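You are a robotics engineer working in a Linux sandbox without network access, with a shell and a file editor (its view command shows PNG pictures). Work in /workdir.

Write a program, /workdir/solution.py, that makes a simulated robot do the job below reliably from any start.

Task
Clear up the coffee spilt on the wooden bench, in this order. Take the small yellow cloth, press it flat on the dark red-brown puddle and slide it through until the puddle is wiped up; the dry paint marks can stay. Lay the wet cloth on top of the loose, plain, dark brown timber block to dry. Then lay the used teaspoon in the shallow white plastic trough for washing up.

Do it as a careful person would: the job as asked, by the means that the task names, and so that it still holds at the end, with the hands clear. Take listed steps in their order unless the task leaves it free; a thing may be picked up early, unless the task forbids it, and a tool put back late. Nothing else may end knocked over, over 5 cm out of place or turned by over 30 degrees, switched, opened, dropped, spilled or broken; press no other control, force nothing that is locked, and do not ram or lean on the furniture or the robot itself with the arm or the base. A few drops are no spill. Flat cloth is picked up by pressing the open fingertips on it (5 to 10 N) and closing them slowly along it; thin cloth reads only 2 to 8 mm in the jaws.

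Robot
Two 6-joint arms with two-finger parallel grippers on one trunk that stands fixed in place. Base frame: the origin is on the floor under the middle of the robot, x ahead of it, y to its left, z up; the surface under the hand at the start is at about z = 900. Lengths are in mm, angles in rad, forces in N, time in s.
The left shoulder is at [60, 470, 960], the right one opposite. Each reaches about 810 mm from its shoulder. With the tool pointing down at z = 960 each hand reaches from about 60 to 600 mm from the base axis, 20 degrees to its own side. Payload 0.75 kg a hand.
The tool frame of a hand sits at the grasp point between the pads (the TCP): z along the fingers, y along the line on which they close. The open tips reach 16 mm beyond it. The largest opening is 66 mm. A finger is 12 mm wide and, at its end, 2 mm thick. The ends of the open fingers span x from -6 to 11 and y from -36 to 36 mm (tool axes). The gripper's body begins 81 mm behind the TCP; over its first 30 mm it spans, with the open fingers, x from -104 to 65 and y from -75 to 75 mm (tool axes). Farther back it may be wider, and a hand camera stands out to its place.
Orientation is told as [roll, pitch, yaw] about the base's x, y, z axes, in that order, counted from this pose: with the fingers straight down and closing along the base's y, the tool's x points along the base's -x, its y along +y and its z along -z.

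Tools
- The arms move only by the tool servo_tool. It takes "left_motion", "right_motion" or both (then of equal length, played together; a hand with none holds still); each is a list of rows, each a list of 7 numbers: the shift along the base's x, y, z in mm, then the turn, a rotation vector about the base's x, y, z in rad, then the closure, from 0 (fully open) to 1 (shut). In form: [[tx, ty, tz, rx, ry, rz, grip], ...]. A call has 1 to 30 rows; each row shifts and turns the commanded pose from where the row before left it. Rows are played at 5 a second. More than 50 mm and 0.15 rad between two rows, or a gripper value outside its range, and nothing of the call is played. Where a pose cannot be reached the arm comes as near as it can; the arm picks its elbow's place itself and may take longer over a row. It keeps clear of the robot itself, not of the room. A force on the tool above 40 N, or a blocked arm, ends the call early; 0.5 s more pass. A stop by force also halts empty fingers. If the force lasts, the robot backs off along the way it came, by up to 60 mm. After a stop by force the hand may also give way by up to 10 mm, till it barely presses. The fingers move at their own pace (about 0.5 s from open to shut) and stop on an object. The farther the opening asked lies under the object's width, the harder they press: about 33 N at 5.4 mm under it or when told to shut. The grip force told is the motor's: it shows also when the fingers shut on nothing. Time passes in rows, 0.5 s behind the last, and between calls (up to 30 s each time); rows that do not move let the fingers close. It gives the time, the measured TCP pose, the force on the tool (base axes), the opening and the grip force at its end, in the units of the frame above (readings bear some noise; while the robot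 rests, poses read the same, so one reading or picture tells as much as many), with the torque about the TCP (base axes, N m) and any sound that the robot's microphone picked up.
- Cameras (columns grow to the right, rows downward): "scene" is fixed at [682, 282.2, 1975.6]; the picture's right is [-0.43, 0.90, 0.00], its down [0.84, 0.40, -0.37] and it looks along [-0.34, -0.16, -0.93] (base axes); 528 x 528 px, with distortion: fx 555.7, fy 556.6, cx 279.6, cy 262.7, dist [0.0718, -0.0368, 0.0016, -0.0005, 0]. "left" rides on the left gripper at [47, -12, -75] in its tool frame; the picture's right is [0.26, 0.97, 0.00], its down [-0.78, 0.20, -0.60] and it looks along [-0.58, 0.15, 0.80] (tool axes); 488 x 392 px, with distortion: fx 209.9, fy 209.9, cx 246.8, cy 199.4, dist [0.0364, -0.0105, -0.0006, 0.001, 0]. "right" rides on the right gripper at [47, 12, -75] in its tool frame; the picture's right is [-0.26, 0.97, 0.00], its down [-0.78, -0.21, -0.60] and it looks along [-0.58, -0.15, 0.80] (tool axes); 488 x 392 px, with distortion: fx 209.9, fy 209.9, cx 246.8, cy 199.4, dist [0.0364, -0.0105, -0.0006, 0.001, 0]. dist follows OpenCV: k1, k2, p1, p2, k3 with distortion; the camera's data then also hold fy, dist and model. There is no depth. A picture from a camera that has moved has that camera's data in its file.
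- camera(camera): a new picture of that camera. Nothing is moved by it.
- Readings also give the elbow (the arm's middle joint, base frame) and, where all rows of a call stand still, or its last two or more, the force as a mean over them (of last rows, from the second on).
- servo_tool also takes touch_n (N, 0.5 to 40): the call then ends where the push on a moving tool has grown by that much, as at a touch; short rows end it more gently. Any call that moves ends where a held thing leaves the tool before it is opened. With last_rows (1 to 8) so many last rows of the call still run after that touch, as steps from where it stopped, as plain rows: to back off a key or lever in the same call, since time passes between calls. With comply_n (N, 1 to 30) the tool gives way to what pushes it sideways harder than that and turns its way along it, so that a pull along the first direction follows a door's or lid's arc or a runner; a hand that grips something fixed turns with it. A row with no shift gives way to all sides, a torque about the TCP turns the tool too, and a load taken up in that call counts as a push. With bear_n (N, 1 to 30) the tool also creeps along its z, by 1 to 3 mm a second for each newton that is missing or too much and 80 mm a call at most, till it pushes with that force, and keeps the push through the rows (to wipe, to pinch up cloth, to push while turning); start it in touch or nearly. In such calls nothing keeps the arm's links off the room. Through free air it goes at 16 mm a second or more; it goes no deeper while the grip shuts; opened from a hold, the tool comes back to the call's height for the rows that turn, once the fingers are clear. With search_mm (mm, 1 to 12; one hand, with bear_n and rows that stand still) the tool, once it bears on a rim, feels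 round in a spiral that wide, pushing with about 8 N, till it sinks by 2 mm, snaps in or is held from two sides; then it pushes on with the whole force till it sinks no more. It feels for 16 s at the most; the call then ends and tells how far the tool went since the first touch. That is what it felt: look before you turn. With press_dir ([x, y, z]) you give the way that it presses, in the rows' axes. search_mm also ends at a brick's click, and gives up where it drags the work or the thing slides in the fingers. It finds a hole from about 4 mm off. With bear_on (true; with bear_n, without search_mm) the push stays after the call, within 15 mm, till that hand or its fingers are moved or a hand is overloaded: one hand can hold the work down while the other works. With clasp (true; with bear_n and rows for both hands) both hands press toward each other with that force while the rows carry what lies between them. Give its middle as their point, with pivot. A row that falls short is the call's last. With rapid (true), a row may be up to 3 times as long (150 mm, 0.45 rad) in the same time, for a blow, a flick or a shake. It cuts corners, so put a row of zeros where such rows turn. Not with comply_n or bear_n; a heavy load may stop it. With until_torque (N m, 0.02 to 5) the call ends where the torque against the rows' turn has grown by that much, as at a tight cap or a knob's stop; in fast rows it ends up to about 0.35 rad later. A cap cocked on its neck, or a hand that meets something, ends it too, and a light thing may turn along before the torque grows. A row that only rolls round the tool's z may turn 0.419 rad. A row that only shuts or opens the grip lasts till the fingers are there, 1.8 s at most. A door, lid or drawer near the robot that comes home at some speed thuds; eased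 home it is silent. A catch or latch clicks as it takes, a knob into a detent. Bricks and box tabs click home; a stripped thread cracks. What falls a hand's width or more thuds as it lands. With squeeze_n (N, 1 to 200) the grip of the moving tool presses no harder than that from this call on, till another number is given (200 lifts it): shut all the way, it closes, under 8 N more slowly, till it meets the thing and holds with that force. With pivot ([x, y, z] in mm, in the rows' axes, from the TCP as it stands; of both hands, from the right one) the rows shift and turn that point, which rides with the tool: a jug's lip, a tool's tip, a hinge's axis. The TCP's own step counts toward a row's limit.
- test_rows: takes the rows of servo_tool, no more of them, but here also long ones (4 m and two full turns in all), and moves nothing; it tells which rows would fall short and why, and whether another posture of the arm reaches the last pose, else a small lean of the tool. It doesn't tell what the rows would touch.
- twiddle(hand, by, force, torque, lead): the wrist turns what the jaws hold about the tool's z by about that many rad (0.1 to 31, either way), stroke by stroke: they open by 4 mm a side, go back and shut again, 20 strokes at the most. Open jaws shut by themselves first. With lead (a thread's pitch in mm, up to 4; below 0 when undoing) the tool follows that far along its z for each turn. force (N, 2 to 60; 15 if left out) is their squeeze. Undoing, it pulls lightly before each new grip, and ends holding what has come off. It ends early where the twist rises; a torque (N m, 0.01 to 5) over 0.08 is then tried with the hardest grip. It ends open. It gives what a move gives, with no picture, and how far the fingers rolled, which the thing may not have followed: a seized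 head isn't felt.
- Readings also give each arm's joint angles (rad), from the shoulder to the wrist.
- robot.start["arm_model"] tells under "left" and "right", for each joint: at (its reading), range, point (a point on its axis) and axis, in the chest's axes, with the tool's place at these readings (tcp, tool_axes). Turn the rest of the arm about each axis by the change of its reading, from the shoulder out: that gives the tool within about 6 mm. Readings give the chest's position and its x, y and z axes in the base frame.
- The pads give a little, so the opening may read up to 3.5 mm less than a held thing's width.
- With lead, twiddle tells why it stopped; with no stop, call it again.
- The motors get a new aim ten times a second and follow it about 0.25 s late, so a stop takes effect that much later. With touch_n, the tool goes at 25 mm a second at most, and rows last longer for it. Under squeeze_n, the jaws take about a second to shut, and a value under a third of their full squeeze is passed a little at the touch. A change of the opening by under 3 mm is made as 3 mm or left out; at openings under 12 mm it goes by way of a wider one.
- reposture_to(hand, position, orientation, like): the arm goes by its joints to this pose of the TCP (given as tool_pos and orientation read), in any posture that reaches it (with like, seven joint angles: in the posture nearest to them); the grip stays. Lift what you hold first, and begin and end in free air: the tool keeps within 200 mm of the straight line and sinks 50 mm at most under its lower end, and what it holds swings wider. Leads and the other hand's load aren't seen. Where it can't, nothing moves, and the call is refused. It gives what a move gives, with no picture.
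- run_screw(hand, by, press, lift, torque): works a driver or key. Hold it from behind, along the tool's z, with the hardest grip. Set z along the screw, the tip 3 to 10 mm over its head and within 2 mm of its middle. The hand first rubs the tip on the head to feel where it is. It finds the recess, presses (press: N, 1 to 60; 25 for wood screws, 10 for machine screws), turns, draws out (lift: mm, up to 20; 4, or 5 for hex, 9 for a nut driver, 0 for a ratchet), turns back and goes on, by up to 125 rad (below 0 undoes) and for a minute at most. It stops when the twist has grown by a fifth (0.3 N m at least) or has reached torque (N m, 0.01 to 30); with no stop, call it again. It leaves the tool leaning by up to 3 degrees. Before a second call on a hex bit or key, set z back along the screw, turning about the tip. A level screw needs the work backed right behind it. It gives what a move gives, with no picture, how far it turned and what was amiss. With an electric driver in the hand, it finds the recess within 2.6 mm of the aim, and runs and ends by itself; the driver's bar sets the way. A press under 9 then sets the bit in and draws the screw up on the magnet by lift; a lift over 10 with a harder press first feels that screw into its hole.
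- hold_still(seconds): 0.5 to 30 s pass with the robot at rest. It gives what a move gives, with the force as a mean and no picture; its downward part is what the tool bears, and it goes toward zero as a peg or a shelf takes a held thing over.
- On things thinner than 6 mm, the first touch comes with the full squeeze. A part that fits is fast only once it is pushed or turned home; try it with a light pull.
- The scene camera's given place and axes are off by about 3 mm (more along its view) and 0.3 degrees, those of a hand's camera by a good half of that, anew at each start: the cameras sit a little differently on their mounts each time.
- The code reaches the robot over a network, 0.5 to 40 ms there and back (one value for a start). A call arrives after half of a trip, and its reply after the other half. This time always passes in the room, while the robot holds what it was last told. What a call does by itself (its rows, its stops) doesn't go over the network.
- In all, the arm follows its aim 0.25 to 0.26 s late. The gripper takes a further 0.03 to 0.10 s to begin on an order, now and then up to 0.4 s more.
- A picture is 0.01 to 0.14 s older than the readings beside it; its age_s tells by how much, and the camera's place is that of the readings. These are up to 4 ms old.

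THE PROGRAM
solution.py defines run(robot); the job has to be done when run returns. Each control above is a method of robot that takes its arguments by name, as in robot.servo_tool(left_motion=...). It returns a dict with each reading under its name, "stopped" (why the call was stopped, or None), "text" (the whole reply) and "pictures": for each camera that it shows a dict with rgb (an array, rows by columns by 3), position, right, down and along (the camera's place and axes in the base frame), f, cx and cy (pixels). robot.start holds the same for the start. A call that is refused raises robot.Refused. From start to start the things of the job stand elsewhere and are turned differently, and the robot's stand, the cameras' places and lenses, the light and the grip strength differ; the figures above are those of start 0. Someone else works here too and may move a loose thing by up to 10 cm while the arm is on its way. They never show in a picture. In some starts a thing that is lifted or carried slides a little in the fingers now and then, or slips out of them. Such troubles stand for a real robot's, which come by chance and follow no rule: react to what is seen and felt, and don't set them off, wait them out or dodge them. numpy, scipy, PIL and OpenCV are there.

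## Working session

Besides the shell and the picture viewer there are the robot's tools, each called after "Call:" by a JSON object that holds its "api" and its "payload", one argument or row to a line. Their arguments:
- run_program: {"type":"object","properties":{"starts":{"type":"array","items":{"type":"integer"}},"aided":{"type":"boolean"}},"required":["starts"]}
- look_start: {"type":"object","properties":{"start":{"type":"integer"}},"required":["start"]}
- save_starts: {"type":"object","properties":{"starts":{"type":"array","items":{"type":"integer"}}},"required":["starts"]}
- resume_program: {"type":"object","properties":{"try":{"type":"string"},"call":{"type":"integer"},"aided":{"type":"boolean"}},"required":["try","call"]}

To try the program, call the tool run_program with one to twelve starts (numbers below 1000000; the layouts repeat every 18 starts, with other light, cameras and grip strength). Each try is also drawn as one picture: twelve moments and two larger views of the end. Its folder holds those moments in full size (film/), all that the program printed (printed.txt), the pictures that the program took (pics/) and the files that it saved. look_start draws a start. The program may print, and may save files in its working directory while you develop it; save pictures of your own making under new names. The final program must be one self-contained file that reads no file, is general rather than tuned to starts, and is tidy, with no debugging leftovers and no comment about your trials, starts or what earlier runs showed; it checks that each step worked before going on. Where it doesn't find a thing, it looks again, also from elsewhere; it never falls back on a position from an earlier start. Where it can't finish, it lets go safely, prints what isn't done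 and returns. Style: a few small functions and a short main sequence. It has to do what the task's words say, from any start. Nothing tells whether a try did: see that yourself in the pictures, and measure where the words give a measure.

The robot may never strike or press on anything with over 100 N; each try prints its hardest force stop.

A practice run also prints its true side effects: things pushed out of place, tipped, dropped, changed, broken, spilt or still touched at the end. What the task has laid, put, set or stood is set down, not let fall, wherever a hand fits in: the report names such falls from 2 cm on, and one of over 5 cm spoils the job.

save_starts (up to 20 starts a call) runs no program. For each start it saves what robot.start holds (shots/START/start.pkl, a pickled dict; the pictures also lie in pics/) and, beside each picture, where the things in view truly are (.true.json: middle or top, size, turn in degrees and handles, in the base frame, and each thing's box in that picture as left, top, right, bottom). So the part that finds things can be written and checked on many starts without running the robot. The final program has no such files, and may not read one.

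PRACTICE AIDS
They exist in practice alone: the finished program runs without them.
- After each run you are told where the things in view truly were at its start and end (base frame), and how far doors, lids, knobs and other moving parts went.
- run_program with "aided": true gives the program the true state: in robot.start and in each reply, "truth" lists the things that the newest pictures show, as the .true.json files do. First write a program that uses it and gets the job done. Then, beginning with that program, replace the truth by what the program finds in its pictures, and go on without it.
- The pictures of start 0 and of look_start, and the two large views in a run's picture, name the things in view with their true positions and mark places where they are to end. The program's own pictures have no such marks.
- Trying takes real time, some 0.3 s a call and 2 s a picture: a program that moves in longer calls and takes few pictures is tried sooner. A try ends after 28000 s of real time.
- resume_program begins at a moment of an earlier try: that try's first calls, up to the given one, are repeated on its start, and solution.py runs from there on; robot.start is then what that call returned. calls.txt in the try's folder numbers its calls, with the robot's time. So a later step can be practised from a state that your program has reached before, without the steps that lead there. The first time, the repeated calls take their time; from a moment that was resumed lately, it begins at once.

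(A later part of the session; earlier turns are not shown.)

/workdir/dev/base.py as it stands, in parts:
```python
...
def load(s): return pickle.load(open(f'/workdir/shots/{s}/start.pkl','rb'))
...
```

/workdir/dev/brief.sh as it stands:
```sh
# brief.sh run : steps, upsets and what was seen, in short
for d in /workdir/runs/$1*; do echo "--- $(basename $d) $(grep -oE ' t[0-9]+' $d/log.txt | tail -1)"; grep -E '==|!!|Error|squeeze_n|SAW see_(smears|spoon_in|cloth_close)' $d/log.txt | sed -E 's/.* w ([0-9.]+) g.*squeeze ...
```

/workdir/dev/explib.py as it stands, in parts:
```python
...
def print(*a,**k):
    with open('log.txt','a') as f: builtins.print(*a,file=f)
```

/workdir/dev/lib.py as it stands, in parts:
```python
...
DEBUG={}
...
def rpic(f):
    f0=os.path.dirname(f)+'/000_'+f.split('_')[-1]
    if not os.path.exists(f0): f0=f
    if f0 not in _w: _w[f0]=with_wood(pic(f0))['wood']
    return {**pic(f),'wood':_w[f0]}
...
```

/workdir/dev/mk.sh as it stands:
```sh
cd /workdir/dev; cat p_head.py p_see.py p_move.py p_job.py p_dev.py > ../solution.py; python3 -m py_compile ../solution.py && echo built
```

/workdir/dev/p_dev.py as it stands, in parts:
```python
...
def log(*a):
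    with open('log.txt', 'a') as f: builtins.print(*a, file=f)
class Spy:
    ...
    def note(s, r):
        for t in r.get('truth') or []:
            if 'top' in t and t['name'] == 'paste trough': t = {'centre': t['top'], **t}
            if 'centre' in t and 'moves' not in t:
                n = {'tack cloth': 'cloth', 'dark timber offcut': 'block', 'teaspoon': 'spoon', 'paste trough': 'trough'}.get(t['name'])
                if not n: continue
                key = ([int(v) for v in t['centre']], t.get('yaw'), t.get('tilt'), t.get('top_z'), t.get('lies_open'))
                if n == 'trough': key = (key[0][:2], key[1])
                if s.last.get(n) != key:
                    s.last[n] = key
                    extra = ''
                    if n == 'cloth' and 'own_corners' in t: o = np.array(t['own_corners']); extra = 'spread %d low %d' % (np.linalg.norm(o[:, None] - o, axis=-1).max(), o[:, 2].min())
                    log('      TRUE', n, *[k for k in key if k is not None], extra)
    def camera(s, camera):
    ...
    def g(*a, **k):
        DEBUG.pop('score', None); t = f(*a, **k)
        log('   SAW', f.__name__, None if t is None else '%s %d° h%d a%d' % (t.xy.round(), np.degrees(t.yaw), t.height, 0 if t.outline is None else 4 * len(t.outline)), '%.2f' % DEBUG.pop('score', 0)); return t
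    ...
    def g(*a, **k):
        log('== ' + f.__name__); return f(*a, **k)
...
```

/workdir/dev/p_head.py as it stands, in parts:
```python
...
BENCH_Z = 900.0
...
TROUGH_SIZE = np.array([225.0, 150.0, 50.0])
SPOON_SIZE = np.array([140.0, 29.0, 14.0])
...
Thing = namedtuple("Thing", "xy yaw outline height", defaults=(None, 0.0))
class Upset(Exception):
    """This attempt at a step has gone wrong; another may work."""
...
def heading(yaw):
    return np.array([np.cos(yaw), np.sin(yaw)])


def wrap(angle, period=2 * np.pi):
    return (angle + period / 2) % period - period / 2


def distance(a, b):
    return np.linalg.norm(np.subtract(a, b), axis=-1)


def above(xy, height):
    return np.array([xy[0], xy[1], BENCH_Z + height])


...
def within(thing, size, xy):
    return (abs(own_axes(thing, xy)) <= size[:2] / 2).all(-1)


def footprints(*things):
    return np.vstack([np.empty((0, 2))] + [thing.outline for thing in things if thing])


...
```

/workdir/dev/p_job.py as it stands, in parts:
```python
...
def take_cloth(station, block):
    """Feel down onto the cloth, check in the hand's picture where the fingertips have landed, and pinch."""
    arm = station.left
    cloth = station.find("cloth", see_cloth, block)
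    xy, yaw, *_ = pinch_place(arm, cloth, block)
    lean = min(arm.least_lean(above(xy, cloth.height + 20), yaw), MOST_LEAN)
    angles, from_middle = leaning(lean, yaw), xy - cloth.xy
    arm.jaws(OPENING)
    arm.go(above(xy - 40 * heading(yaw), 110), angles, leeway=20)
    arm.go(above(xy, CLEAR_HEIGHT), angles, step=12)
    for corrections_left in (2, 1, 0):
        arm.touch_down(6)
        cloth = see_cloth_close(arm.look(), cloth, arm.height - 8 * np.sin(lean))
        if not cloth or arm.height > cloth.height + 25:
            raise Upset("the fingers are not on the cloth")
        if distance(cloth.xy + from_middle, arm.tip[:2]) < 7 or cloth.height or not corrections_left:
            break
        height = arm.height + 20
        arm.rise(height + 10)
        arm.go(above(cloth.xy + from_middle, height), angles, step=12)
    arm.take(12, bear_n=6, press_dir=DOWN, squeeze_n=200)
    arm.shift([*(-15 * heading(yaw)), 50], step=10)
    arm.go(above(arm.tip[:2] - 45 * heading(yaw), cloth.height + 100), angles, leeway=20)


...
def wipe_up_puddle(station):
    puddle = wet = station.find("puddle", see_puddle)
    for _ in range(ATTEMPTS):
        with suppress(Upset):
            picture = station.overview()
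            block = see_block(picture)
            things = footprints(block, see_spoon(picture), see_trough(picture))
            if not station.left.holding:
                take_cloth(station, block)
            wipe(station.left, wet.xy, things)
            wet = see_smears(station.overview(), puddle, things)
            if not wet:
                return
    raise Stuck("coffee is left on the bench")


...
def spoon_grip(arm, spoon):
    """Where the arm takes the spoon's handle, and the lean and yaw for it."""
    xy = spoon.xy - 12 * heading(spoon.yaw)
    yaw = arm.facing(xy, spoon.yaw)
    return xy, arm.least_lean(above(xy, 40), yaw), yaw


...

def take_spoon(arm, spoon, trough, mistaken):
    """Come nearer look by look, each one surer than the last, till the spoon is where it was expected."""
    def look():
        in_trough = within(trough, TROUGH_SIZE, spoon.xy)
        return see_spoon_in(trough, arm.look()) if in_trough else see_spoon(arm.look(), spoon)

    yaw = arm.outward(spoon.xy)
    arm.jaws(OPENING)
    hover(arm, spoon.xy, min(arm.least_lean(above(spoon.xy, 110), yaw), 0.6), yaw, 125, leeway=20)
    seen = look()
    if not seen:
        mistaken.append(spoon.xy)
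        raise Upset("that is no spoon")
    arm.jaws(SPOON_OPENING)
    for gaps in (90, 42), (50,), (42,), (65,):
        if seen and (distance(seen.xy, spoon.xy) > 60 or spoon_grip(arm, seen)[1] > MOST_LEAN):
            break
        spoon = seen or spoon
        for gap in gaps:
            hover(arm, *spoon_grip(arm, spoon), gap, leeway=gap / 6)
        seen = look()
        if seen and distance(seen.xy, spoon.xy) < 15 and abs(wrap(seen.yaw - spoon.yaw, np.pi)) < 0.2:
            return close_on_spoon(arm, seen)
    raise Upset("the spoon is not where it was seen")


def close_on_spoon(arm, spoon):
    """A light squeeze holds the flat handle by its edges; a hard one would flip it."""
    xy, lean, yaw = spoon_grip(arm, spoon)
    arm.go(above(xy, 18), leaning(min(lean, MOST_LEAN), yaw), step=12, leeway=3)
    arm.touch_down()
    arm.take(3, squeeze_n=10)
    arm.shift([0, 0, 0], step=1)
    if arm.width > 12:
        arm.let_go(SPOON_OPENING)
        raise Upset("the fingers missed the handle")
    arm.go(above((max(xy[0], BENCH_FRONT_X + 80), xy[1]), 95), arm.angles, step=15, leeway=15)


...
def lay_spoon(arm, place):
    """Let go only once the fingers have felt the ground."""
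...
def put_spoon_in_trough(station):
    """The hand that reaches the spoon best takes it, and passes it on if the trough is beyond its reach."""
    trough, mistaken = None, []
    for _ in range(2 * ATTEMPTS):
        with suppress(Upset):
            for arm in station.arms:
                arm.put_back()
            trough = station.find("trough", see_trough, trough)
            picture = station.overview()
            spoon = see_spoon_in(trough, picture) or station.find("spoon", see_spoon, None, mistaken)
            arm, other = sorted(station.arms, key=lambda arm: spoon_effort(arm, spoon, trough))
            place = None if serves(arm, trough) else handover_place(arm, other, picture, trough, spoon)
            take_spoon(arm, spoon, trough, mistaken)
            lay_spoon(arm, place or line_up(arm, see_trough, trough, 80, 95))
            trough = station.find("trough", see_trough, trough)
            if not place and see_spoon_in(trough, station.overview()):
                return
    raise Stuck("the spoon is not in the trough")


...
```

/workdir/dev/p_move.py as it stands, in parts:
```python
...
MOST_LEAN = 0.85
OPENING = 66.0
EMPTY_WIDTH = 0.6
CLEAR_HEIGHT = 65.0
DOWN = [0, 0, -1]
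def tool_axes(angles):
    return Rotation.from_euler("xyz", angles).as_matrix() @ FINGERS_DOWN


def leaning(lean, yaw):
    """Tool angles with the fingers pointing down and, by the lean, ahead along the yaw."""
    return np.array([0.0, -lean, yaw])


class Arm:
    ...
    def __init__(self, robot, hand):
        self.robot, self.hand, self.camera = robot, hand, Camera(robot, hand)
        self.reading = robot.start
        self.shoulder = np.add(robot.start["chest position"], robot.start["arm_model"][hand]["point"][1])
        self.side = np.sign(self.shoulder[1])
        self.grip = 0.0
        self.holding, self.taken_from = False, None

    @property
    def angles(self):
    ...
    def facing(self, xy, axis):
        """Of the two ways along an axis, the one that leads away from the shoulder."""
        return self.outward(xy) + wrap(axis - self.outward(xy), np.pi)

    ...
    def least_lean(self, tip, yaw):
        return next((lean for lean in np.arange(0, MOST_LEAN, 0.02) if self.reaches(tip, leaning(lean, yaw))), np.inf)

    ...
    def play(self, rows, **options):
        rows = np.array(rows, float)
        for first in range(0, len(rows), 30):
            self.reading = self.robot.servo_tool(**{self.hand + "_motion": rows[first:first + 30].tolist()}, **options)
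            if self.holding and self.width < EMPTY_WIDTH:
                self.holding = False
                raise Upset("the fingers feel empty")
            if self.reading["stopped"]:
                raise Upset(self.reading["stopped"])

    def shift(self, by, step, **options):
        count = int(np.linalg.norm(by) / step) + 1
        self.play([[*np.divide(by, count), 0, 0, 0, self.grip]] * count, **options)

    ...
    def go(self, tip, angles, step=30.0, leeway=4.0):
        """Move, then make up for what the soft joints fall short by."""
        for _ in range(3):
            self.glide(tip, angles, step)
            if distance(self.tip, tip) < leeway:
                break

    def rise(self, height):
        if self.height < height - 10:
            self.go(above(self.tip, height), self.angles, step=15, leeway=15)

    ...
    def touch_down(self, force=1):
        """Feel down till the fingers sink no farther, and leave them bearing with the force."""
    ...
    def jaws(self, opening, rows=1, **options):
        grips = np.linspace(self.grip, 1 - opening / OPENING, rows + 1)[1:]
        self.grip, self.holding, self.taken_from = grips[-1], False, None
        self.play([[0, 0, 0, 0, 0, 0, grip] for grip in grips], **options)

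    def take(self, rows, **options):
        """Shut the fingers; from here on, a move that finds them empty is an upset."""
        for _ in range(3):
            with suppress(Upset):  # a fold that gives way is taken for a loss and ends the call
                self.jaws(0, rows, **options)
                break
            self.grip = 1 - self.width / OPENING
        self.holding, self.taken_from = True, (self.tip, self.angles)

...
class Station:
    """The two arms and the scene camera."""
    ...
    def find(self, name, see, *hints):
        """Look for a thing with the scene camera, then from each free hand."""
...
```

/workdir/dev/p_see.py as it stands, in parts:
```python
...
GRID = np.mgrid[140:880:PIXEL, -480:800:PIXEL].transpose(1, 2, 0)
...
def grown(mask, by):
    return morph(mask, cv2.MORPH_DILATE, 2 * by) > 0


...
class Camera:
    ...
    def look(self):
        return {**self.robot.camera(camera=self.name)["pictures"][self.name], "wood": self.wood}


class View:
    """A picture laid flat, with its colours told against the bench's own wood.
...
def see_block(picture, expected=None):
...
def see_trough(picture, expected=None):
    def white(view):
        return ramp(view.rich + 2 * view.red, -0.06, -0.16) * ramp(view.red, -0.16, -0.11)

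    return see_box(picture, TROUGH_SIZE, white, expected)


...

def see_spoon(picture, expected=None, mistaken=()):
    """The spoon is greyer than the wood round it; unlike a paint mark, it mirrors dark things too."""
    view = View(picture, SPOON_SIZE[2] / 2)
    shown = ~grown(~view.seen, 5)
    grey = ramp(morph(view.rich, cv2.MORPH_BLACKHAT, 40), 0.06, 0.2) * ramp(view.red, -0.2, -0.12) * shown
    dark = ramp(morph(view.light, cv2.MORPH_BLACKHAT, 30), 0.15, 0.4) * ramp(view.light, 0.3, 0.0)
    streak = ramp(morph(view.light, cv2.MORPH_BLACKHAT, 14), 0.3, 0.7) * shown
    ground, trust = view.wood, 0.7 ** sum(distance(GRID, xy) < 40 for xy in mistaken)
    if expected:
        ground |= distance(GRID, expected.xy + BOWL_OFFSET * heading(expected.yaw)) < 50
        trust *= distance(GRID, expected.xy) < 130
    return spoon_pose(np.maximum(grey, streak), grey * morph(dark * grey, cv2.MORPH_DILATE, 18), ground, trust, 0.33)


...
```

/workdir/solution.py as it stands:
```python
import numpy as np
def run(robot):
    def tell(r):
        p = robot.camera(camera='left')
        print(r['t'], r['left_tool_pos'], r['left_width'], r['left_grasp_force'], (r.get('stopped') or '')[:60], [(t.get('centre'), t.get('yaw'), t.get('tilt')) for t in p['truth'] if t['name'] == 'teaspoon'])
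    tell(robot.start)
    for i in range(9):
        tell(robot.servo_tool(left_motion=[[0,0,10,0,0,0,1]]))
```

View /workdir/dev/m.png

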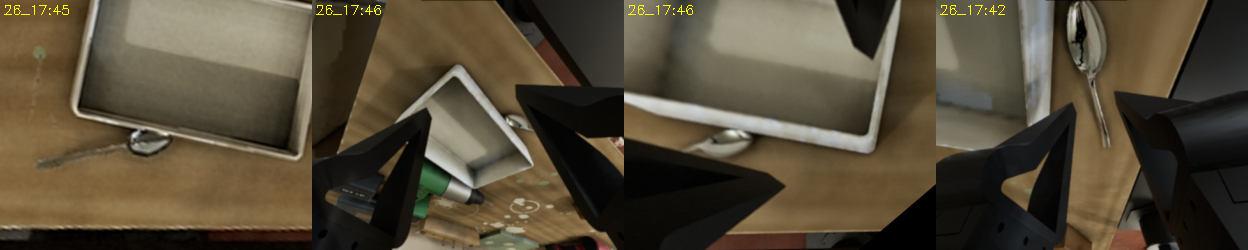

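```bash
cd /workdir/dev; cat > st2.py <<'E'
import glob,re
for f in sorted(glob.glob('/workdir/runs/0[12]*/log.txt')):
    L=open(f).read().split('\n'); out=[]
    for i,l in enumerate(L):
        if 'squeeze_n=10' in l:
            m=re.search(r' ([lr]) t(\d+).* w ([\d.]+) g ([\d.]+)',l); res='ok'; ws=[]
            for k in L[i+1:i+40]:
                q=re.search(r' t(\d+) .*-> \[ *-?\d+ +-?\d+ +(\d+)\].* w ([\d.]+) g ([\d.]+)',k)
                if not q: continue
                w=float(q[3])
                if w>20: break
                ws.append((w,float(q[4])))
                if w<0.6: res='LOST+%ds@%d'%(int(q[1])-int(m[2]),int(q[2])-900); break
            out.append('%s w%s g%.0f %s'%(m[1],m[3],ws[0][1] if ws else -1,res))
    if out: print(f.split('/')[3][:3]+'_'+f.split('/')[3][9:],'; '.join(out))
E
python3 st2.py; ls ../runs | tr '\n' ' '; grep -l 'left the tool' ../runs/00*/printed.txt ../runs/00*/log.txt 2>/dev/null
```

```text
014_1 l w5.7 g10 LOST+2s@36; l w5.7 g10 ok; r w6.3 g10 LOST+3s@73; r w6.3 g10 ok
014_10 l w6.1 g12 ok; r w2.1 g12 ok
014_5 r w5.5 g9 ok
014_8 l w6.0 g11 ok
016_2 l w6.0 g11 ok; r w6.0 g11 LOST+3s@88; r w5.8 g11 ok
016_4 l w5.9 g11 ok; r w5.5 g11 ok
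016_8 l w0.0 g3 LOST+1s@2; l w6.1 g15 ok; r w6.0 g11 ok
018_12 l w6.0 g12 LOST+3s@81; l w6.0 g11 ok; r w2.0 g17 ok
018_15 r w5.5 g10 ok
018_19 r w6.5 g21 LOST+3s@60; r w6.5 g24 LOST+4s@95; r w6.1 g15 ok
018_3 l w5.7 g11 ok; r w2.1 g9 ok
018_7 r w2.0 g12 ok
020_11 r w6.8 g20 ok
020_13 l w5.4 g11 ok; r w6.5 g11 ok
020_14 r w6.1 g11 LOST+3s@72; r w5.9 g10 ok
020_19 r w6.8 g24 ok
020_4 l w5.9 g19 ok; r w5.9 g10 ok
020_6 r w6.2 g22 ok
022_93 l w6.2 g19 ok; r w5.5 g10 ok
022_97 r w5.4 g11 ok
022_98 l w5.9 g10 ok; r w2.3 g10 ok
026_12 l w6.2 g11 ok; r w2.2 g11 ok
026_15 r w6.0 g10 ok
026_16 r w6.2 g11 ok
026_17 l w6.2 g10 LOST+3s@73; r w6.0 g20 LOST+2s@79; r w6.0 g19 LOST+3s@87; l w6.2 g19 ok; r w6.3 g18 LOST+3s@52; r w6.0 g11 LOST+3s@57
026_9 r w5.8 g11 ok
026_93 l w6.5 g11 ok; r w5.2 g10 LOST+2s@69; r w5.5 g10 ok
026_97 r w5.4 g10 ok
026_98 l w5.9 g10 ok; r w2.3 g11 ok
002_start0 003_start0 003_start5 003_start6 003_start7 004_start5 005_start7 006_start5 007_start5 011_start0 011_start12 011_start3 011_start4 011_start8 011_start9 012_start1 012_start2 012_start5 012_start8 013_start1 013_start4 013_start9 014_start1 014_start10 014_start5 014_start8 015_start1 016_start19 016_start2 016_start4 016_start8 017_start2 018_start12 018_start15 018_start19 018_start3 018_start7 019_start19 020_start11 020_start13 020_start14 020_start19 020_start4 020_start6 021_start90 021_start91 021_start92 021_start93 021_start94 021_start95 021_start96 021_start97 021_start98 022_start93 022_start97 022_start98 023_start97 024_start97 025_start98 026_start12 026_start15 026_start16 026_start17 026_start9 026_start93 026_start97 026_start98 027_start17 
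```

```bash
cd /workdir/dev; cat > x1.py <<'E'
VAR = {}
def spoon_grip(arm, spoon):
    xy = spoon.xy + VAR['off'] * heading(spoon.yaw)
    yaw = arm.facing(xy, spoon.yaw)
    return xy, arm.least_lean(above(xy, 40), yaw), yaw
def true_spoon(robot):
    for c in ('left', 'scene'):
        for t in robot.camera(camera=c)['truth']:
            if t['name'] == 'teaspoon': return t
def close_on_spoon(arm, spoon):
    xy, lean, yaw = spoon_grip(arm, spoon)
    arm.go(above(xy, 18), leaning(min(lean, MOST_LEAN), yaw), step=12, leeway=3)
    arm.touch_down()
    arm.take(3, squeeze_n=VAR['sq'])
    arm.holding = False
    arm.shift([0, 0, 0], step=1)
def run(robot):
    st = Station(robot); arm = st.left
    trough = st.find('trough', see_trough)
    t = true_spoon(robot); home = np.array([330., t['centre'][1] + 60])
    def show(tag):
        t = true_spoon(robot)
        rel = tool_axes(arm.angles).T @ (np.array(t['centre']) - arm.tip) if t else None
        out.append('%s w%.1f g%.0f z%s tilt%s rel%s' % (tag, arm.width, arm.reading['left_grasp_force'], t and int(t['centre'][2] - 900), t and t.get('tilt'), t and rel.round().astype(int)))
        return t
    for i in range(12):
        VAR.update(zip(('off', 'sq'), [(-12, 200), (10, 200), (-12, 10), (10, 10)][i % 4])); out = []
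        try:
            t = true_spoon(robot)
            if not t or t['centre'][2] < 890: break
            take_spoon(arm, Thing(np.array(t['centre'][:2], float), np.radians(t['yaw'])), trough, [])
            show('shut')
            arm.go(above(arm.tip, 95), arm.angles, step=15, leeway=15); show('up')
            arm.go(above(home + (40, 60), 95), arm.angles, leeway=15); show('moved')
            lay_spoon(arm, Thing(home, -1.0)); show('laid')
        except Upset as e:
            out.append('UPSET ' + str(e)[:60]); show('then')
            with suppress(Upset): arm.jaws(30); arm.rise(110)
        log('RES', VAR, ' | '.join(out))
E
cat p_head.py p_see.py p_move.py p_job.py x1.py p_dev.py > ../solution.py; python3 -m py_compile ../solution.py
```

```text
(no output)
```

Call:
{"api": "run_program", "payload": {
  "starts": [17,19,1],
  "aided": true
}}

```text
start 17: the program ran to its end; ended at 621 s after 399 calls; force stops 0; side effects: none; picture: runs/028_start17/film.png
truly, at the start (base frame, mm): tack cloth middle [721.0, 222.0, 902.0], its own corners [[766.0, 264.0, 901.0], [762.0, 266.0, 902.0], [762.0, 263.0, 903.0], [765.0, 262.0, 904.0]], 28% lying open; dark timber offcut middle [342.0, 439.0, 922.0], turned -67.0 degrees; teaspoon middle [267.0, 148.0, 907.0], turned -87.0 degrees; paste trough top [390.0, -59.0, 904.0], turned -99.0 degrees
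truly, at the end (base frame, mm): tack cloth middle [721.0, 222.0, 902.0], its own corners [[766.0, 264.0, 901.0], [762.0, 266.0, 902.0], [762.0, 263.0, 903.0], [765.0, 262.0, 904.0]], 28% lying open; dark timber offcut middle [342.0, 439.0, 922.0], turned -67.0 degrees; teaspoon middle [328.0, 209.0, 907.0], turned 126.0 degrees; paste trough top [390.0, -59.0, 904.0], turned -99.0 degrees; green cordless driver chuck middle [540.0, 75.0, 932.0], turned to 0.0 degrees (shut 0.0, open 360.0); paste trough middle [390.0, -59.0, 925.0], turned -99.0 degrees; green cordless driver trigger middle [595.0, -20.0, 932.0], slid to -0.0 (shut 0.0, open 9.0); green cordless driver middle [604.0, -28.0, 932.0], turned 90.0 degrees; work glove middle [670.0, -830.0, 938.0]; work glove middle [680.0, -774.0, 923.0]; battery release latch middle [724.0, 26.0, 932.0], turned to -0.0 degrees (shut 0.0, open 13.0)
truly, parts that move: cordless heat gun trigger slides from 0 (shut) to 9 (open) mm: -0 at the start, -0 to -0 on the way, -0 at the end; green cordless driver chuck turns from 0 (shut) to 360 (open) degrees: 0 at the start, 0 to 0 on the way, 0 at the end; green cordless driver trigger slides from 0 (shut) to 9 (open) mm: -0 at the start, -0 to -0 on the way, -0 at the end; battery release latch turns from 0 (shut) to 13 (open) degrees: -0 at the start, -0 to -0 on the way, -0 at the end

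start 19: the program ran to its end; ended at 632 s after 406 calls; force stops 0; side effects: none; picture: runs/028_start19/film.png
truly, at the start (base frame, mm): tack cloth middle [721.0, 172.0, 902.0], its own corners [[766.0, 214.0, 901.0], [762.0, 216.0, 902.0], [762.0, 213.0, 903.0], [765.0, 212.0, 904.0]], 28% lying open; dark timber offcut middle [273.0, 330.0, 922.0], turned -95.0 degrees; teaspoon middle [292.0, 136.0, 907.0], turned 106.0 degrees; paste trough top [366.0, -94.0, 904.0], turned -165.0 degrees; green cordless driver chuck middle [540.0, 25.0, 932.0], turned to 0.0 degrees (shut 0.0, open 360.0); paste trough middle [366.0, -94.0, 925.0], turned -165.0 degrees
truly, at the end (base frame, mm): tack cloth middle [721.0, 172.0, 902.0], its own corners [[766.0, 214.0, 901.0], [762.0, 216.0, 902.0], [762.0, 213.0, 903.0], [765.0, 212.0, 904.0]], 28% lying open; dark timber offcut middle [272.0, 346.0, 922.0], turned -94.0 degrees; teaspoon middle [320.0, 199.0, 907.0], turned 123.0 degrees; paste trough top [366.0, -94.0, 904.0], turned -165.0 degrees; green cordless driver chuck middle [540.0, 25.0, 932.0], turned to 0.0 degrees (shut 0.0, open 360.0); paste trough middle [366.0, -94.0, 925.0], turned -165.0 degrees; green cordless driver trigger middle [595.0, -70.0, 932.0], slid to -0.0 (shut 0.0, open 9.0); green cordless driver middle [604.0, -78.0, 932.0], turned 90.0 degrees; work glove middle [680.0, -824.0, 923.0]; work glove middle [670.0, -880.0, 938.0]
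truly, parts that move: green cordless driver chuck turns from 0 (shut) to 360 (open) degrees: 0 at the start, 0 to 0 on the way, 0 at the end; cordless heat gun trigger slides from 0 (shut) to 9 (open) mm: -0 at the start, -0 to -0 on the way, -0 at the end; green cordless driver trigger slides from 0 (shut) to 9 (open) mm: -0 at the start, -0 to -0 on the way, -0 at the end; battery release latch turns from 0 (shut) to 13 (open) degrees: -0 at the start, -0 to -0 on the way, -0 at the end

start 1: the program ran to its end; ended at 545 s after 347 calls; force stops 0; side effects: none; picture: runs/028_start1/film.png
truly, at the start (base frame, mm): tack cloth middle [721.0, 171.0, 902.0], its own corners [[766.0, 214.0, 901.0], [762.0, 215.0, 902.0], [762.0, 213.0, 903.0], [765.0, 211.0, 904.0]], 28% lying open; dark timber offcut middle [273.0, 330.0, 922.0], turned -95.0 degrees; teaspoon middle [292.0, 136.0, 907.0], turned 105.0 degrees; paste trough top [366.0, -94.0, 904.0], turned -165.0 degrees; paste trough middle [366.0, -94.0, 925.0], turned -165.0 degrees; green cordless driver chuck middle [540.0, 24.0, 932.0], turned to 0.0 degrees (shut 0.0, open 360.0); green cordless driver middle [604.0, -78.0, 932.0], turned 90.0 degrees; green cordless driver trigger middle [595.0, -70.0, 932.0], slid to -0.0 (shut 0.0, open 9.0)
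truly, at the end (base frame, mm): tack cloth middle [721.0, 171.0, 902.0], its own corners [[766.0, 214.0, 901.0], [762.0, 215.0, 902.0], [762.0, 213.0, 903.0], [765.0, 211.0, 904.0]], 28% lying open; dark timber offcut middle [272.0, 344.0, 922.0], turned -95.0 degrees; teaspoon middle [308.0, 205.0, 907.0], turned 148.0 degrees; paste trough top [366.0, -94.0, 904.0], turned -165.0 degrees; green cordless driver chuck middle [540.0, 24.0, 932.0], turned to 0.0 degrees (shut 0.0, open 360.0); paste trough middle [366.0, -94.0, 925.0], turned -165.0 degrees; green cordless driver trigger middle [595.0, -70.0, 932.0], slid to -0.0 (shut 0.0, open 9.0); work glove middle [669.0, -881.0, 938.0]; work glove middle [680.0, -824.0, 923.0]; green cordless driver middle [604.0, -78.0, 932.0], turned 90.0 degrees
truly, parts that move: green cordless driver chuck turns from 0 (shut) to 360 (open) degrees: 0 at the start, 0 to 0 on the way, 0 at the end; green cordless driver trigger slides from 0 (shut) to 9 (open) mm: -0 at the start, -0 to -0 on the way, -0 at the end; cordless heat gun trigger slides from 0 (shut) to 9 (open) mm: -0 at the start, -0 to -0 on the way, -0 at the end; battery release latch turns from 0 (shut) to 13 (open) degrees: -0 at the start, -0 to -0 on the way, -0 at the end; left brass screw slides from 0 (shut) to 25 (open) mm: 0 at the start, 0 to 0 on the way, 0 at the end; second brass screw slides from 0 (shut) to 25 (open) mm: 0 at the start, 0 to 0 on the way, 0 at the end; third brass screw slides from 0 (shut) to 25 (open) mm: 0 at the start, 0 to 0 on the way, 0 at the end
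```

```bash
cd /workdir/runs; for s in 17 19 1; do echo "-- $s"; grep RES 028_start$s/log.txt | sed -E "s/RES \{'off': (-?[0-9]+), 'sq': ([0-9]+)\}/\1,\2/; s/ +/ /g; s/ rel[^|]*\| (moved|up)/ | \1/g; s/(laid) w[0-9.]+ g[0-9]+/\1/; s/(laid.*) rel.*/\1/" | cut -c1-190; done
```

```text
-- 17
-12,200 shut w6.3 g24 z7 tilt1 | up w6.3 g24 z104 tilt1 | moved w6.3 g24 z111 tilt2 rel[-18 -2 -8] | laid z7 tilt2
10,200 shut w3.6 g24 z7 tilt15 | up w3.2 g24 z104 tilt12 | moved w2.9 g24 z112 tilt9 rel[ 16 -1 -10] | laid z7 tilt5
-12,10 shut w5.9 g10 z7 tilt0 | up w5.9 g10 z90 tilt2 | moved w5.9 g11 z114 tilt1 rel[-6 -1 -8] | laid z7 tilt0
10,10 shut w4.2 g11 z7 tilt12 | up w4.2 g11 z105 tilt12 | moved w4.2 g11 z108 tilt12 rel[17 -2 -8] | laid z7 tilt13
-12,200 shut w5.5 g24 z7 tilt13 | up w5.5 g24 z88 tilt14 | moved w1.3 g24 z70 tilt89 rel[31 -7 34] | laid z7 tilt5
10,200 shut w4.3 g24 z7 tilt20 | up w4.3 g24 z90 tilt21 | moved w4.3 g24 z112 tilt20 rel[-6 -2 -8] | laid z7 tilt18
-12,10 shut w6.2 g20 z7 tilt18 | up w6.2 g20 z90 tilt19 | moved w6.2 g21 z109 tilt19 rel[24 -2 -8] | laid z7 tilt18
10,10 shut w4.9 g10 z7 tilt19 | up w4.9 g10 z91 tilt20 | moved w4.9 g10 z114 tilt20 rel[-5 -2 -8] | laid z7 tilt18
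-12,200 shut w5.9 g24 z7 tilt19 | up w5.9 g24 z104 tilt20 | moved w5.7 g24 z108 tilt25 rel[20 -2 -8] | laid z7 tilt5
10,200 shut w4.6 g24 z7 tilt12 | up w4.9 g25 z105 tilt11 | moved w4.9 g24 z114 tilt10 rel[-2 0 -8] | laid z7 tilt0
-12,10 shut w6.4 g12 z7 tilt17 | up w6.4 g12 z104 tilt18 | moved w6.4 g13 z107 tilt18 rel[22 -1 -8] | laid z7 tilt18
10,10 shut w5.0 g11 z7 tilt18 | up w5.0 g10 z104 tilt18 | moved w5.0 g10 z115 tilt18 rel[-2 -2 -8] | laid z7 tilt18
-- 19
-12,200 shut w0.0 g22 z7 tilt13 | up w0.0 g22 z7 tilt13 | moved w0.0 g23 z7 tilt13 rel[-133 -147 101] | laid z7 tilt13
10,200 shut w4.7 g31 z7 tilt2 | up w4.7 g31 z103 tilt2 | moved w4.7 g31 z112 tilt4 rel[-5 -4 -7] | laid z7 tilt5
-12,10 shut w6.5 g15 z7 tilt13 | up w6.5 g15 z102 tilt13 | moved w6.5 g15 z110 tilt13 rel[20 -4 -7] | laid z7 tilt18
10,10 shut w5.4 g10 z7 tilt18 | up w5.0 g9 z102 tilt18 | moved w5.0 g10 z107 tilt19 rel[ 1 -4 -7] | laid z7 tilt18
-12,200 shut w5.8 g32 z7 tilt18 | up w5.8 g31 z102 tilt19 | moved w5.8 g31 z108 tilt19 rel[17 -4 -7] | laid z7 tilt18
10,200 shut w4.7 g32 z7 tilt19 | up w4.7 g31 z102 tilt20 | moved w4.7 g31 z115 tilt21 rel[-1 -4 -8] | laid z7 tilt18
-12,10 shut w6.5 g14 z7 tilt18 | up w6.5 g14 z102 tilt18 | moved w6.1 g14 z109 tilt19 rel[19 -4 -8] | laid z7 tilt13
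10,10 shut w5.4 g11 z7 tilt3 rel[ 4 -1 -7] | UPSET stopped in row 5 (left hand): the held thing left the tool; | then w0.0 g24 z7 tilt13 rel[ 2 -4 40]
-12,200 shut w6.1 g31 z7 tilt13 | up w6.1 g30 z102 tilt14 | moved w6.1 g31 z108 tilt13 rel[25 -2 -7] | laid z8 tilt176
10,200 shut w4.3 g32 z8 tilt175 | up w4.3 g31 z103 tilt174 | moved w4.3 g31 z112 tilt172 rel[-4 -4 -8] | laid z8 tilt176
-12,10 shut w1.8 g10 z14 tilt88 | up w1.8 g11 z110 tilt89 | moved w1.8 g11 z116 tilt91 rel[ 24 -6 -14] | laid z7 tilt5
10,10 shut w5.4 g11 z7 tilt13 | up w5.4 g11 z103 tilt10 | moved w5.4 g11 z114 tilt12 rel[ 4 -4 -7] | laid z7 tilt0
-- 1
-12,200 UPSET the spoon is not where it was seen | then w32.1 g0 z7 tilt3 rel[-58 -43 36]
10,200 shut w4.2 g31 z7 tilt18 | up w4.2 g31 z103 tilt18 | moved w4.2 g31 z114 tilt18 rel[-10 -4 -8] | laid z7 tilt18
-12,10 shut w5.7 g11 z8 tilt27 rel[12 -4 -8] | UPSET stopped in row 7 (left hand): the held thing left the tool; | then w0.0 g25 z7 tilt13 rel[-8 -9 69]
10,10 shut w0.0 g8 z14 tilt84 | up w0.0 g8 z110 tilt83 | moved w0.0 g7 z117 tilt82 rel[ -8 -1 -15] | laid z7 tilt13
-12,200 shut w5.4 g31 z7 tilt7 rel[ 8 -3 -7] | UPSET stopped in row 1 (left hand): the held thing left the tool; | then w0.0 g22 z7 tilt0 rel[-49 -9 70]
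10,200 shut w4.2 g31 z7 tilt20 | up w0.9 g31 z111 tilt98 | moved w0.9 g31 z120 tilt98 rel[-11 -6 -15] | laid z7 tilt18
-12,10 shut w6.3 g11 z7 tilt8 | up w6.3 g10 z101 tilt8 | moved w4.8 g0 z60 tilt68 rel[-47 0 44] | UPSET stopped in row 1 (left hand): the held thing left the tool; | then w0.0 g24 z7 tilt18 
10,10 shut w5.1 g10 z7 tilt11 | up w5.1 g11 z103 tilt9 | moved w5.1 g10 z115 tilt8 rel[-3 -3 -7] | laid z7 tilt0
-12,200 shut w5.7 g31 z7 tilt3 | up w5.7 g31 z103 tilt4 | moved w5.7 g31 z108 tilt4 rel[14 -4 -7] | laid z7 tilt18
10,200 shut w0.0 g30 z14 tilt94 | up w0.0 g31 z110 tilt94 | moved w0.0 g30 z123 tilt94 rel[-12 -7 -15] | laid z7 tilt18
-12,10 shut w6.3 g11 z8 tilt24 | up w6.3 g11 z103 tilt25 | moved w6.3 g11 z110 tilt25 rel[19 -4 -7] | laid z7 tilt0
10,10 UPSET the spoon is not where it was seen | then w33.3 g0 z7 tilt0 rel[-16 26 53]
```

```bash
cd /workdir/dev; grep -ohE ' w -[0-9.]+' ../runs/*/log.txt | sort | uniq -c | head -3; python3 - <<'E'
def sub(f, pairs):
    s=open(f).read()
    for a,b in pairs:
        assert s.count(a)==1,(f,a)
        s=s.replace(a,b)
    open(f,'w').write(s)
sub('p_see.py',[
('''def see_spoon(picture, expected=None, mistaken=()):
    """The spoon is greyer than the wood round it; unlike a paint mark, it mirrors dark things too."""
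    view = View(picture, SPOON_SIZE[2] / 2)
    shown = ~grown(~view.seen, 5)
''','''def behind(picture, box, size):
    """The part of the bench that a box stands on or hides."""
    *foot, level = picture["position"]
    return within(box, size, GRID) | within(box, size, GRID + (foot - GRID) * size[2] / (level - BENCH_Z))


def see_spoon(picture, trough=None, mistaken=(), expected=None):
    """The spoon is greyer than the wood round it; unlike a paint mark, it mirrors dark things too."""
    view = View(picture, SPOON_SIZE[2] / 2)
    covered = behind(picture, trough, TROUGH_SIZE) if trough else False
    shown = ~grown(~view.seen | covered, 5)
'''),
("ground, trust = view.wood, 0.7","ground, trust = view.wood | covered, 0.7")])
sub('p_move.py',[
("EMPTY_WIDTH = 0.6\n",""),
("        self.holding, self.taken_from = False, None\n\n    @property","        self.holding, self.taken_from, self.least_width = False, None, 0.0\n\n    @property"),
("self.width < EMPTY_WIDTH","self.width < self.least_width"),
('''    def take(self, rows, **options):
        """Shut the fingers; from here on, a move that finds them empty is an upset."""''','''    def take(self, rows, least_width, **options):
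        """Shut the fingers; from here on, a move that finds them under the least width is an upset."""'''),
("        self.holding, self.taken_from = True, (self.tip, self.angles)","        self.holding, self.taken_from, self.least_width = True, (self.tip, self.angles), least_width"),
])
sub('p_job.py',[
("arm.take(12, bear_n=6, press_dir=DOWN, squeeze_n=200)","arm.take(12, least_width=0.6, bear_n=6, press_dir=DOWN)"),
("    arm.go(above(xy, CLEAR_HEIGHT), angles, step=12)\n    for corr","    arm.go(above(xy, CLEAR_HEIGHT), angles, step=12, leeway=8)\n    for corr"),
('''            block = see_block(picture)
            things = footprints(block, see_spoon(picture), see_trough(picture))''','''            block, trough = see_block(picture), see_trough(picture)
            things = footprints(block, trough, see_spoon(picture, trough))'''),
('''    """Where the arm takes the spoon's handle, and the lean and yaw for it."""
    xy = spoon.xy - 12 * heading(spoon.yaw)''','''    """The spoon's neck, near its balance point, and the arm's lean and yaw for taking it there."""
    xy = spoon.xy + 7 * heading(spoon.yaw)'''),
("see_spoon(arm.look(), spoon)","see_spoon(arm.look(), expected=spoon)"),
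('''    """A light squeeze holds the flat handle by its edges; a hard one would flip it."""''','''    """The neck may roll onto its flat faces and then reads no width, so that is no sign of a loss."""'''),
("arm.take(3, squeeze_n=10)","arm.take(3, least_width=0)"),
("the fingers missed the handle","the fingers missed the neck"),
('''    if not seen:
        mistaken.append(spoon.xy)
        raise Upset("that is no spoon")
''','''    if not seen or distance(seen.xy, spoon.xy) > 60:
        mistaken.append(spoon.xy)
        raise Upset("the spoon is not where it was seen")
'''),
('''    raise Upset("the spoon is not where it was seen")


def close''','''    raise Upset("the spoon has been lost from view")


def close'''),
("see_spoon, None, mistaken)","see_spoon, trough, mistaken)"),
])
E
sh mk.sh; sed -i "s/squeeze_n|/ w .*bear_n=6\$|/" brief.sh; cat > v5.py <<'E'
from lib import *
import pickle
from multiprocessing import Pool
cv2.setNumThreads(1)
D=[a for a in pickle.load(open('ds.pkl','rb')) if a[4]=='scene' and (a[0][:3]>='020' or '_8:' in a[0])]
fs=[f for f in sorted(glob.glob('/workdir/runs/026_start17/pics/*.png')) if '/000_' not in f]
D.append(('026_17:45',fs[44],np.array([300,31.]),-79,'scene'))
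for s in ('90','91','92','94','95','96'): D.append(('021_%s:empty'%s,sorted(glob.glob(f'/workdir/runs/021_start{s}/pics/*scene.png'))[-1],np.array([0,0.]),0,'scene'))
def one(a):
    name,f,xy,yaw,_=a; p=rpic(f); DEBUG.pop('least',None); t=see_trough(p); DEBUG['least']=0.05; DEBUG['true']=xy
    r=see_spoon(p,t)
    return '%s (%d,%d) %d° %.2f fp%.2f'%(name,*(r.xy-xy),wrap(np.degrees(r.yaw)-yaw,360),DEBUG['score'],DEBUG['fp'][0])
print(' | '.join(Pool(2).map(one,D)))
E
python3 v5.py
```

```text
built
012_8:4 (3,7) -1° 0.67 fp0.32 | 014_8:4 (3,7) -1° 0.67 fp0.32 | 014_8:103 (461,232) 41° 0.31 fp0.31 | 016_8:4 (3,7) -1° 0.67 fp0.32 | 016_8:112 (0,8) -1° 0.75 fp0.31 | 016_8:146 (1,13) -3° 0.40 fp0.31 | 020_11:4 (2,-5) -1° 0.59 fp0.28 | 020_13:3 (3,2) 1° 0.47 fp0.26 | 020_13:139 (3,5) -1° 0.63 fp0.27 | 020_14:4 (2,-2) 0° 0.73 fp0.30 | 020_14:104 (-1,-3) 0° 0.76 fp0.28 | 020_14:126 (0,-5) -1° 0.77 fp0.29 | 020_19:4 (-14,6) -2° 0.64 fp0.27 | 020_4:4 (1,10) -2° 0.68 fp0.27 | 020_4:156 (-2,8) -2° 0.73 fp0.28 | 020_6:4 (-5,-7) -2° 0.62 fp0.28 | 022_93:3 (10,4) 1° 0.55 fp0.27 | 022_93:142 (9,8) -3° 0.45 fp0.26 | 022_97:4 (-3,-3) -1° 0.71 fp0.27 | 022_98:4 (7,3) -1° 0.70 fp0.28 | 022_98:133 (6,5) 0° 0.69 fp0.29 | 021_93:138 (7,4) 1° 0.48 fp0.27 | 021_98:143 (6,5) -2° 0.64 fp0.29 | 021_97:144 (-3,-3) -1° 0.74 fp0.29 | 026_17:45 (-8,9) -1° 0.58 fp0.26 | 021_90:empty (694,256) -52° 0.31 fp0.31 | 021_91:empty (514,6) 76° 0.34 fp0.34 | 021_92:empty (524,4) 80° 0.33 fp0.33 | 021_94:empty (698,254) -52° 0.28 fp0.28 | 021_95:empty (702,258) -52° 0.30 fp0.30 | 021_96:empty (542,-56) 80° 0.30 fp0.30
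```

```bash
cd /workdir/dev; python3 - <<'E'
def sub(f, pairs):
    s=open(f).read()
    for a,b in pairs:
        assert s.count(a)==1,(f,a)
        s=s.replace(a,b)
    open(f,'w').write(s)
sub('p_job.py',[
('''def take_spoon(''','''def agree(seen, expected, within_mm):
    turn = abs(wrap(seen.yaw - expected.yaw, np.pi))
    return max(distance(seen.xy, expected.xy), turn * SPOON_SIZE[0] / 2) < within_mm


def take_spoon('''),
("if not seen or distance(seen.xy, spoon.xy) > 60:","if not seen or not agree(seen, spoon, 70):"),
("if seen and (distance(seen.xy, spoon.xy) > 60 or spoon_grip","if seen and (not agree(seen, spoon, 70) or spoon_grip"),
("if seen and distance(seen.xy, spoon.xy) < 15 and abs(wrap(seen.yaw - spoon.yaw, np.pi)) < 0.2:","if seen and agree(seen, spoon, 15):"),
])
E
sh mk.sh; cat > brief.sh <<'E'
for d in /workdir/runs/$1*; do echo "--- $(basename $d) $(grep -oE ' t[0-9]+' $d/log.txt | tail -1)"; grep -E '==|!!|Error| 3 d \[0 0 0\].* g [1-9][0-9]|12 d \[0 0 0\]|SAW see_smears|SAW see_spoon_in \[' $d/log.txt | sed -E 's/^[0-9]+ ([lr]) .*\] \[ *-?[0-9]+ +(-?[0-9]+) .* w ([0-9.]+) g.*/\1 lean\2 w=\3/; s/ +SAW see_//; s/== //; s/ [0-9]+° h[0-9]+ a[0-9]+//; s/close_on_spoon/close/' | cut -c1-80 | tr '\n' ';'; echo; done
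E
```

```text
built
```

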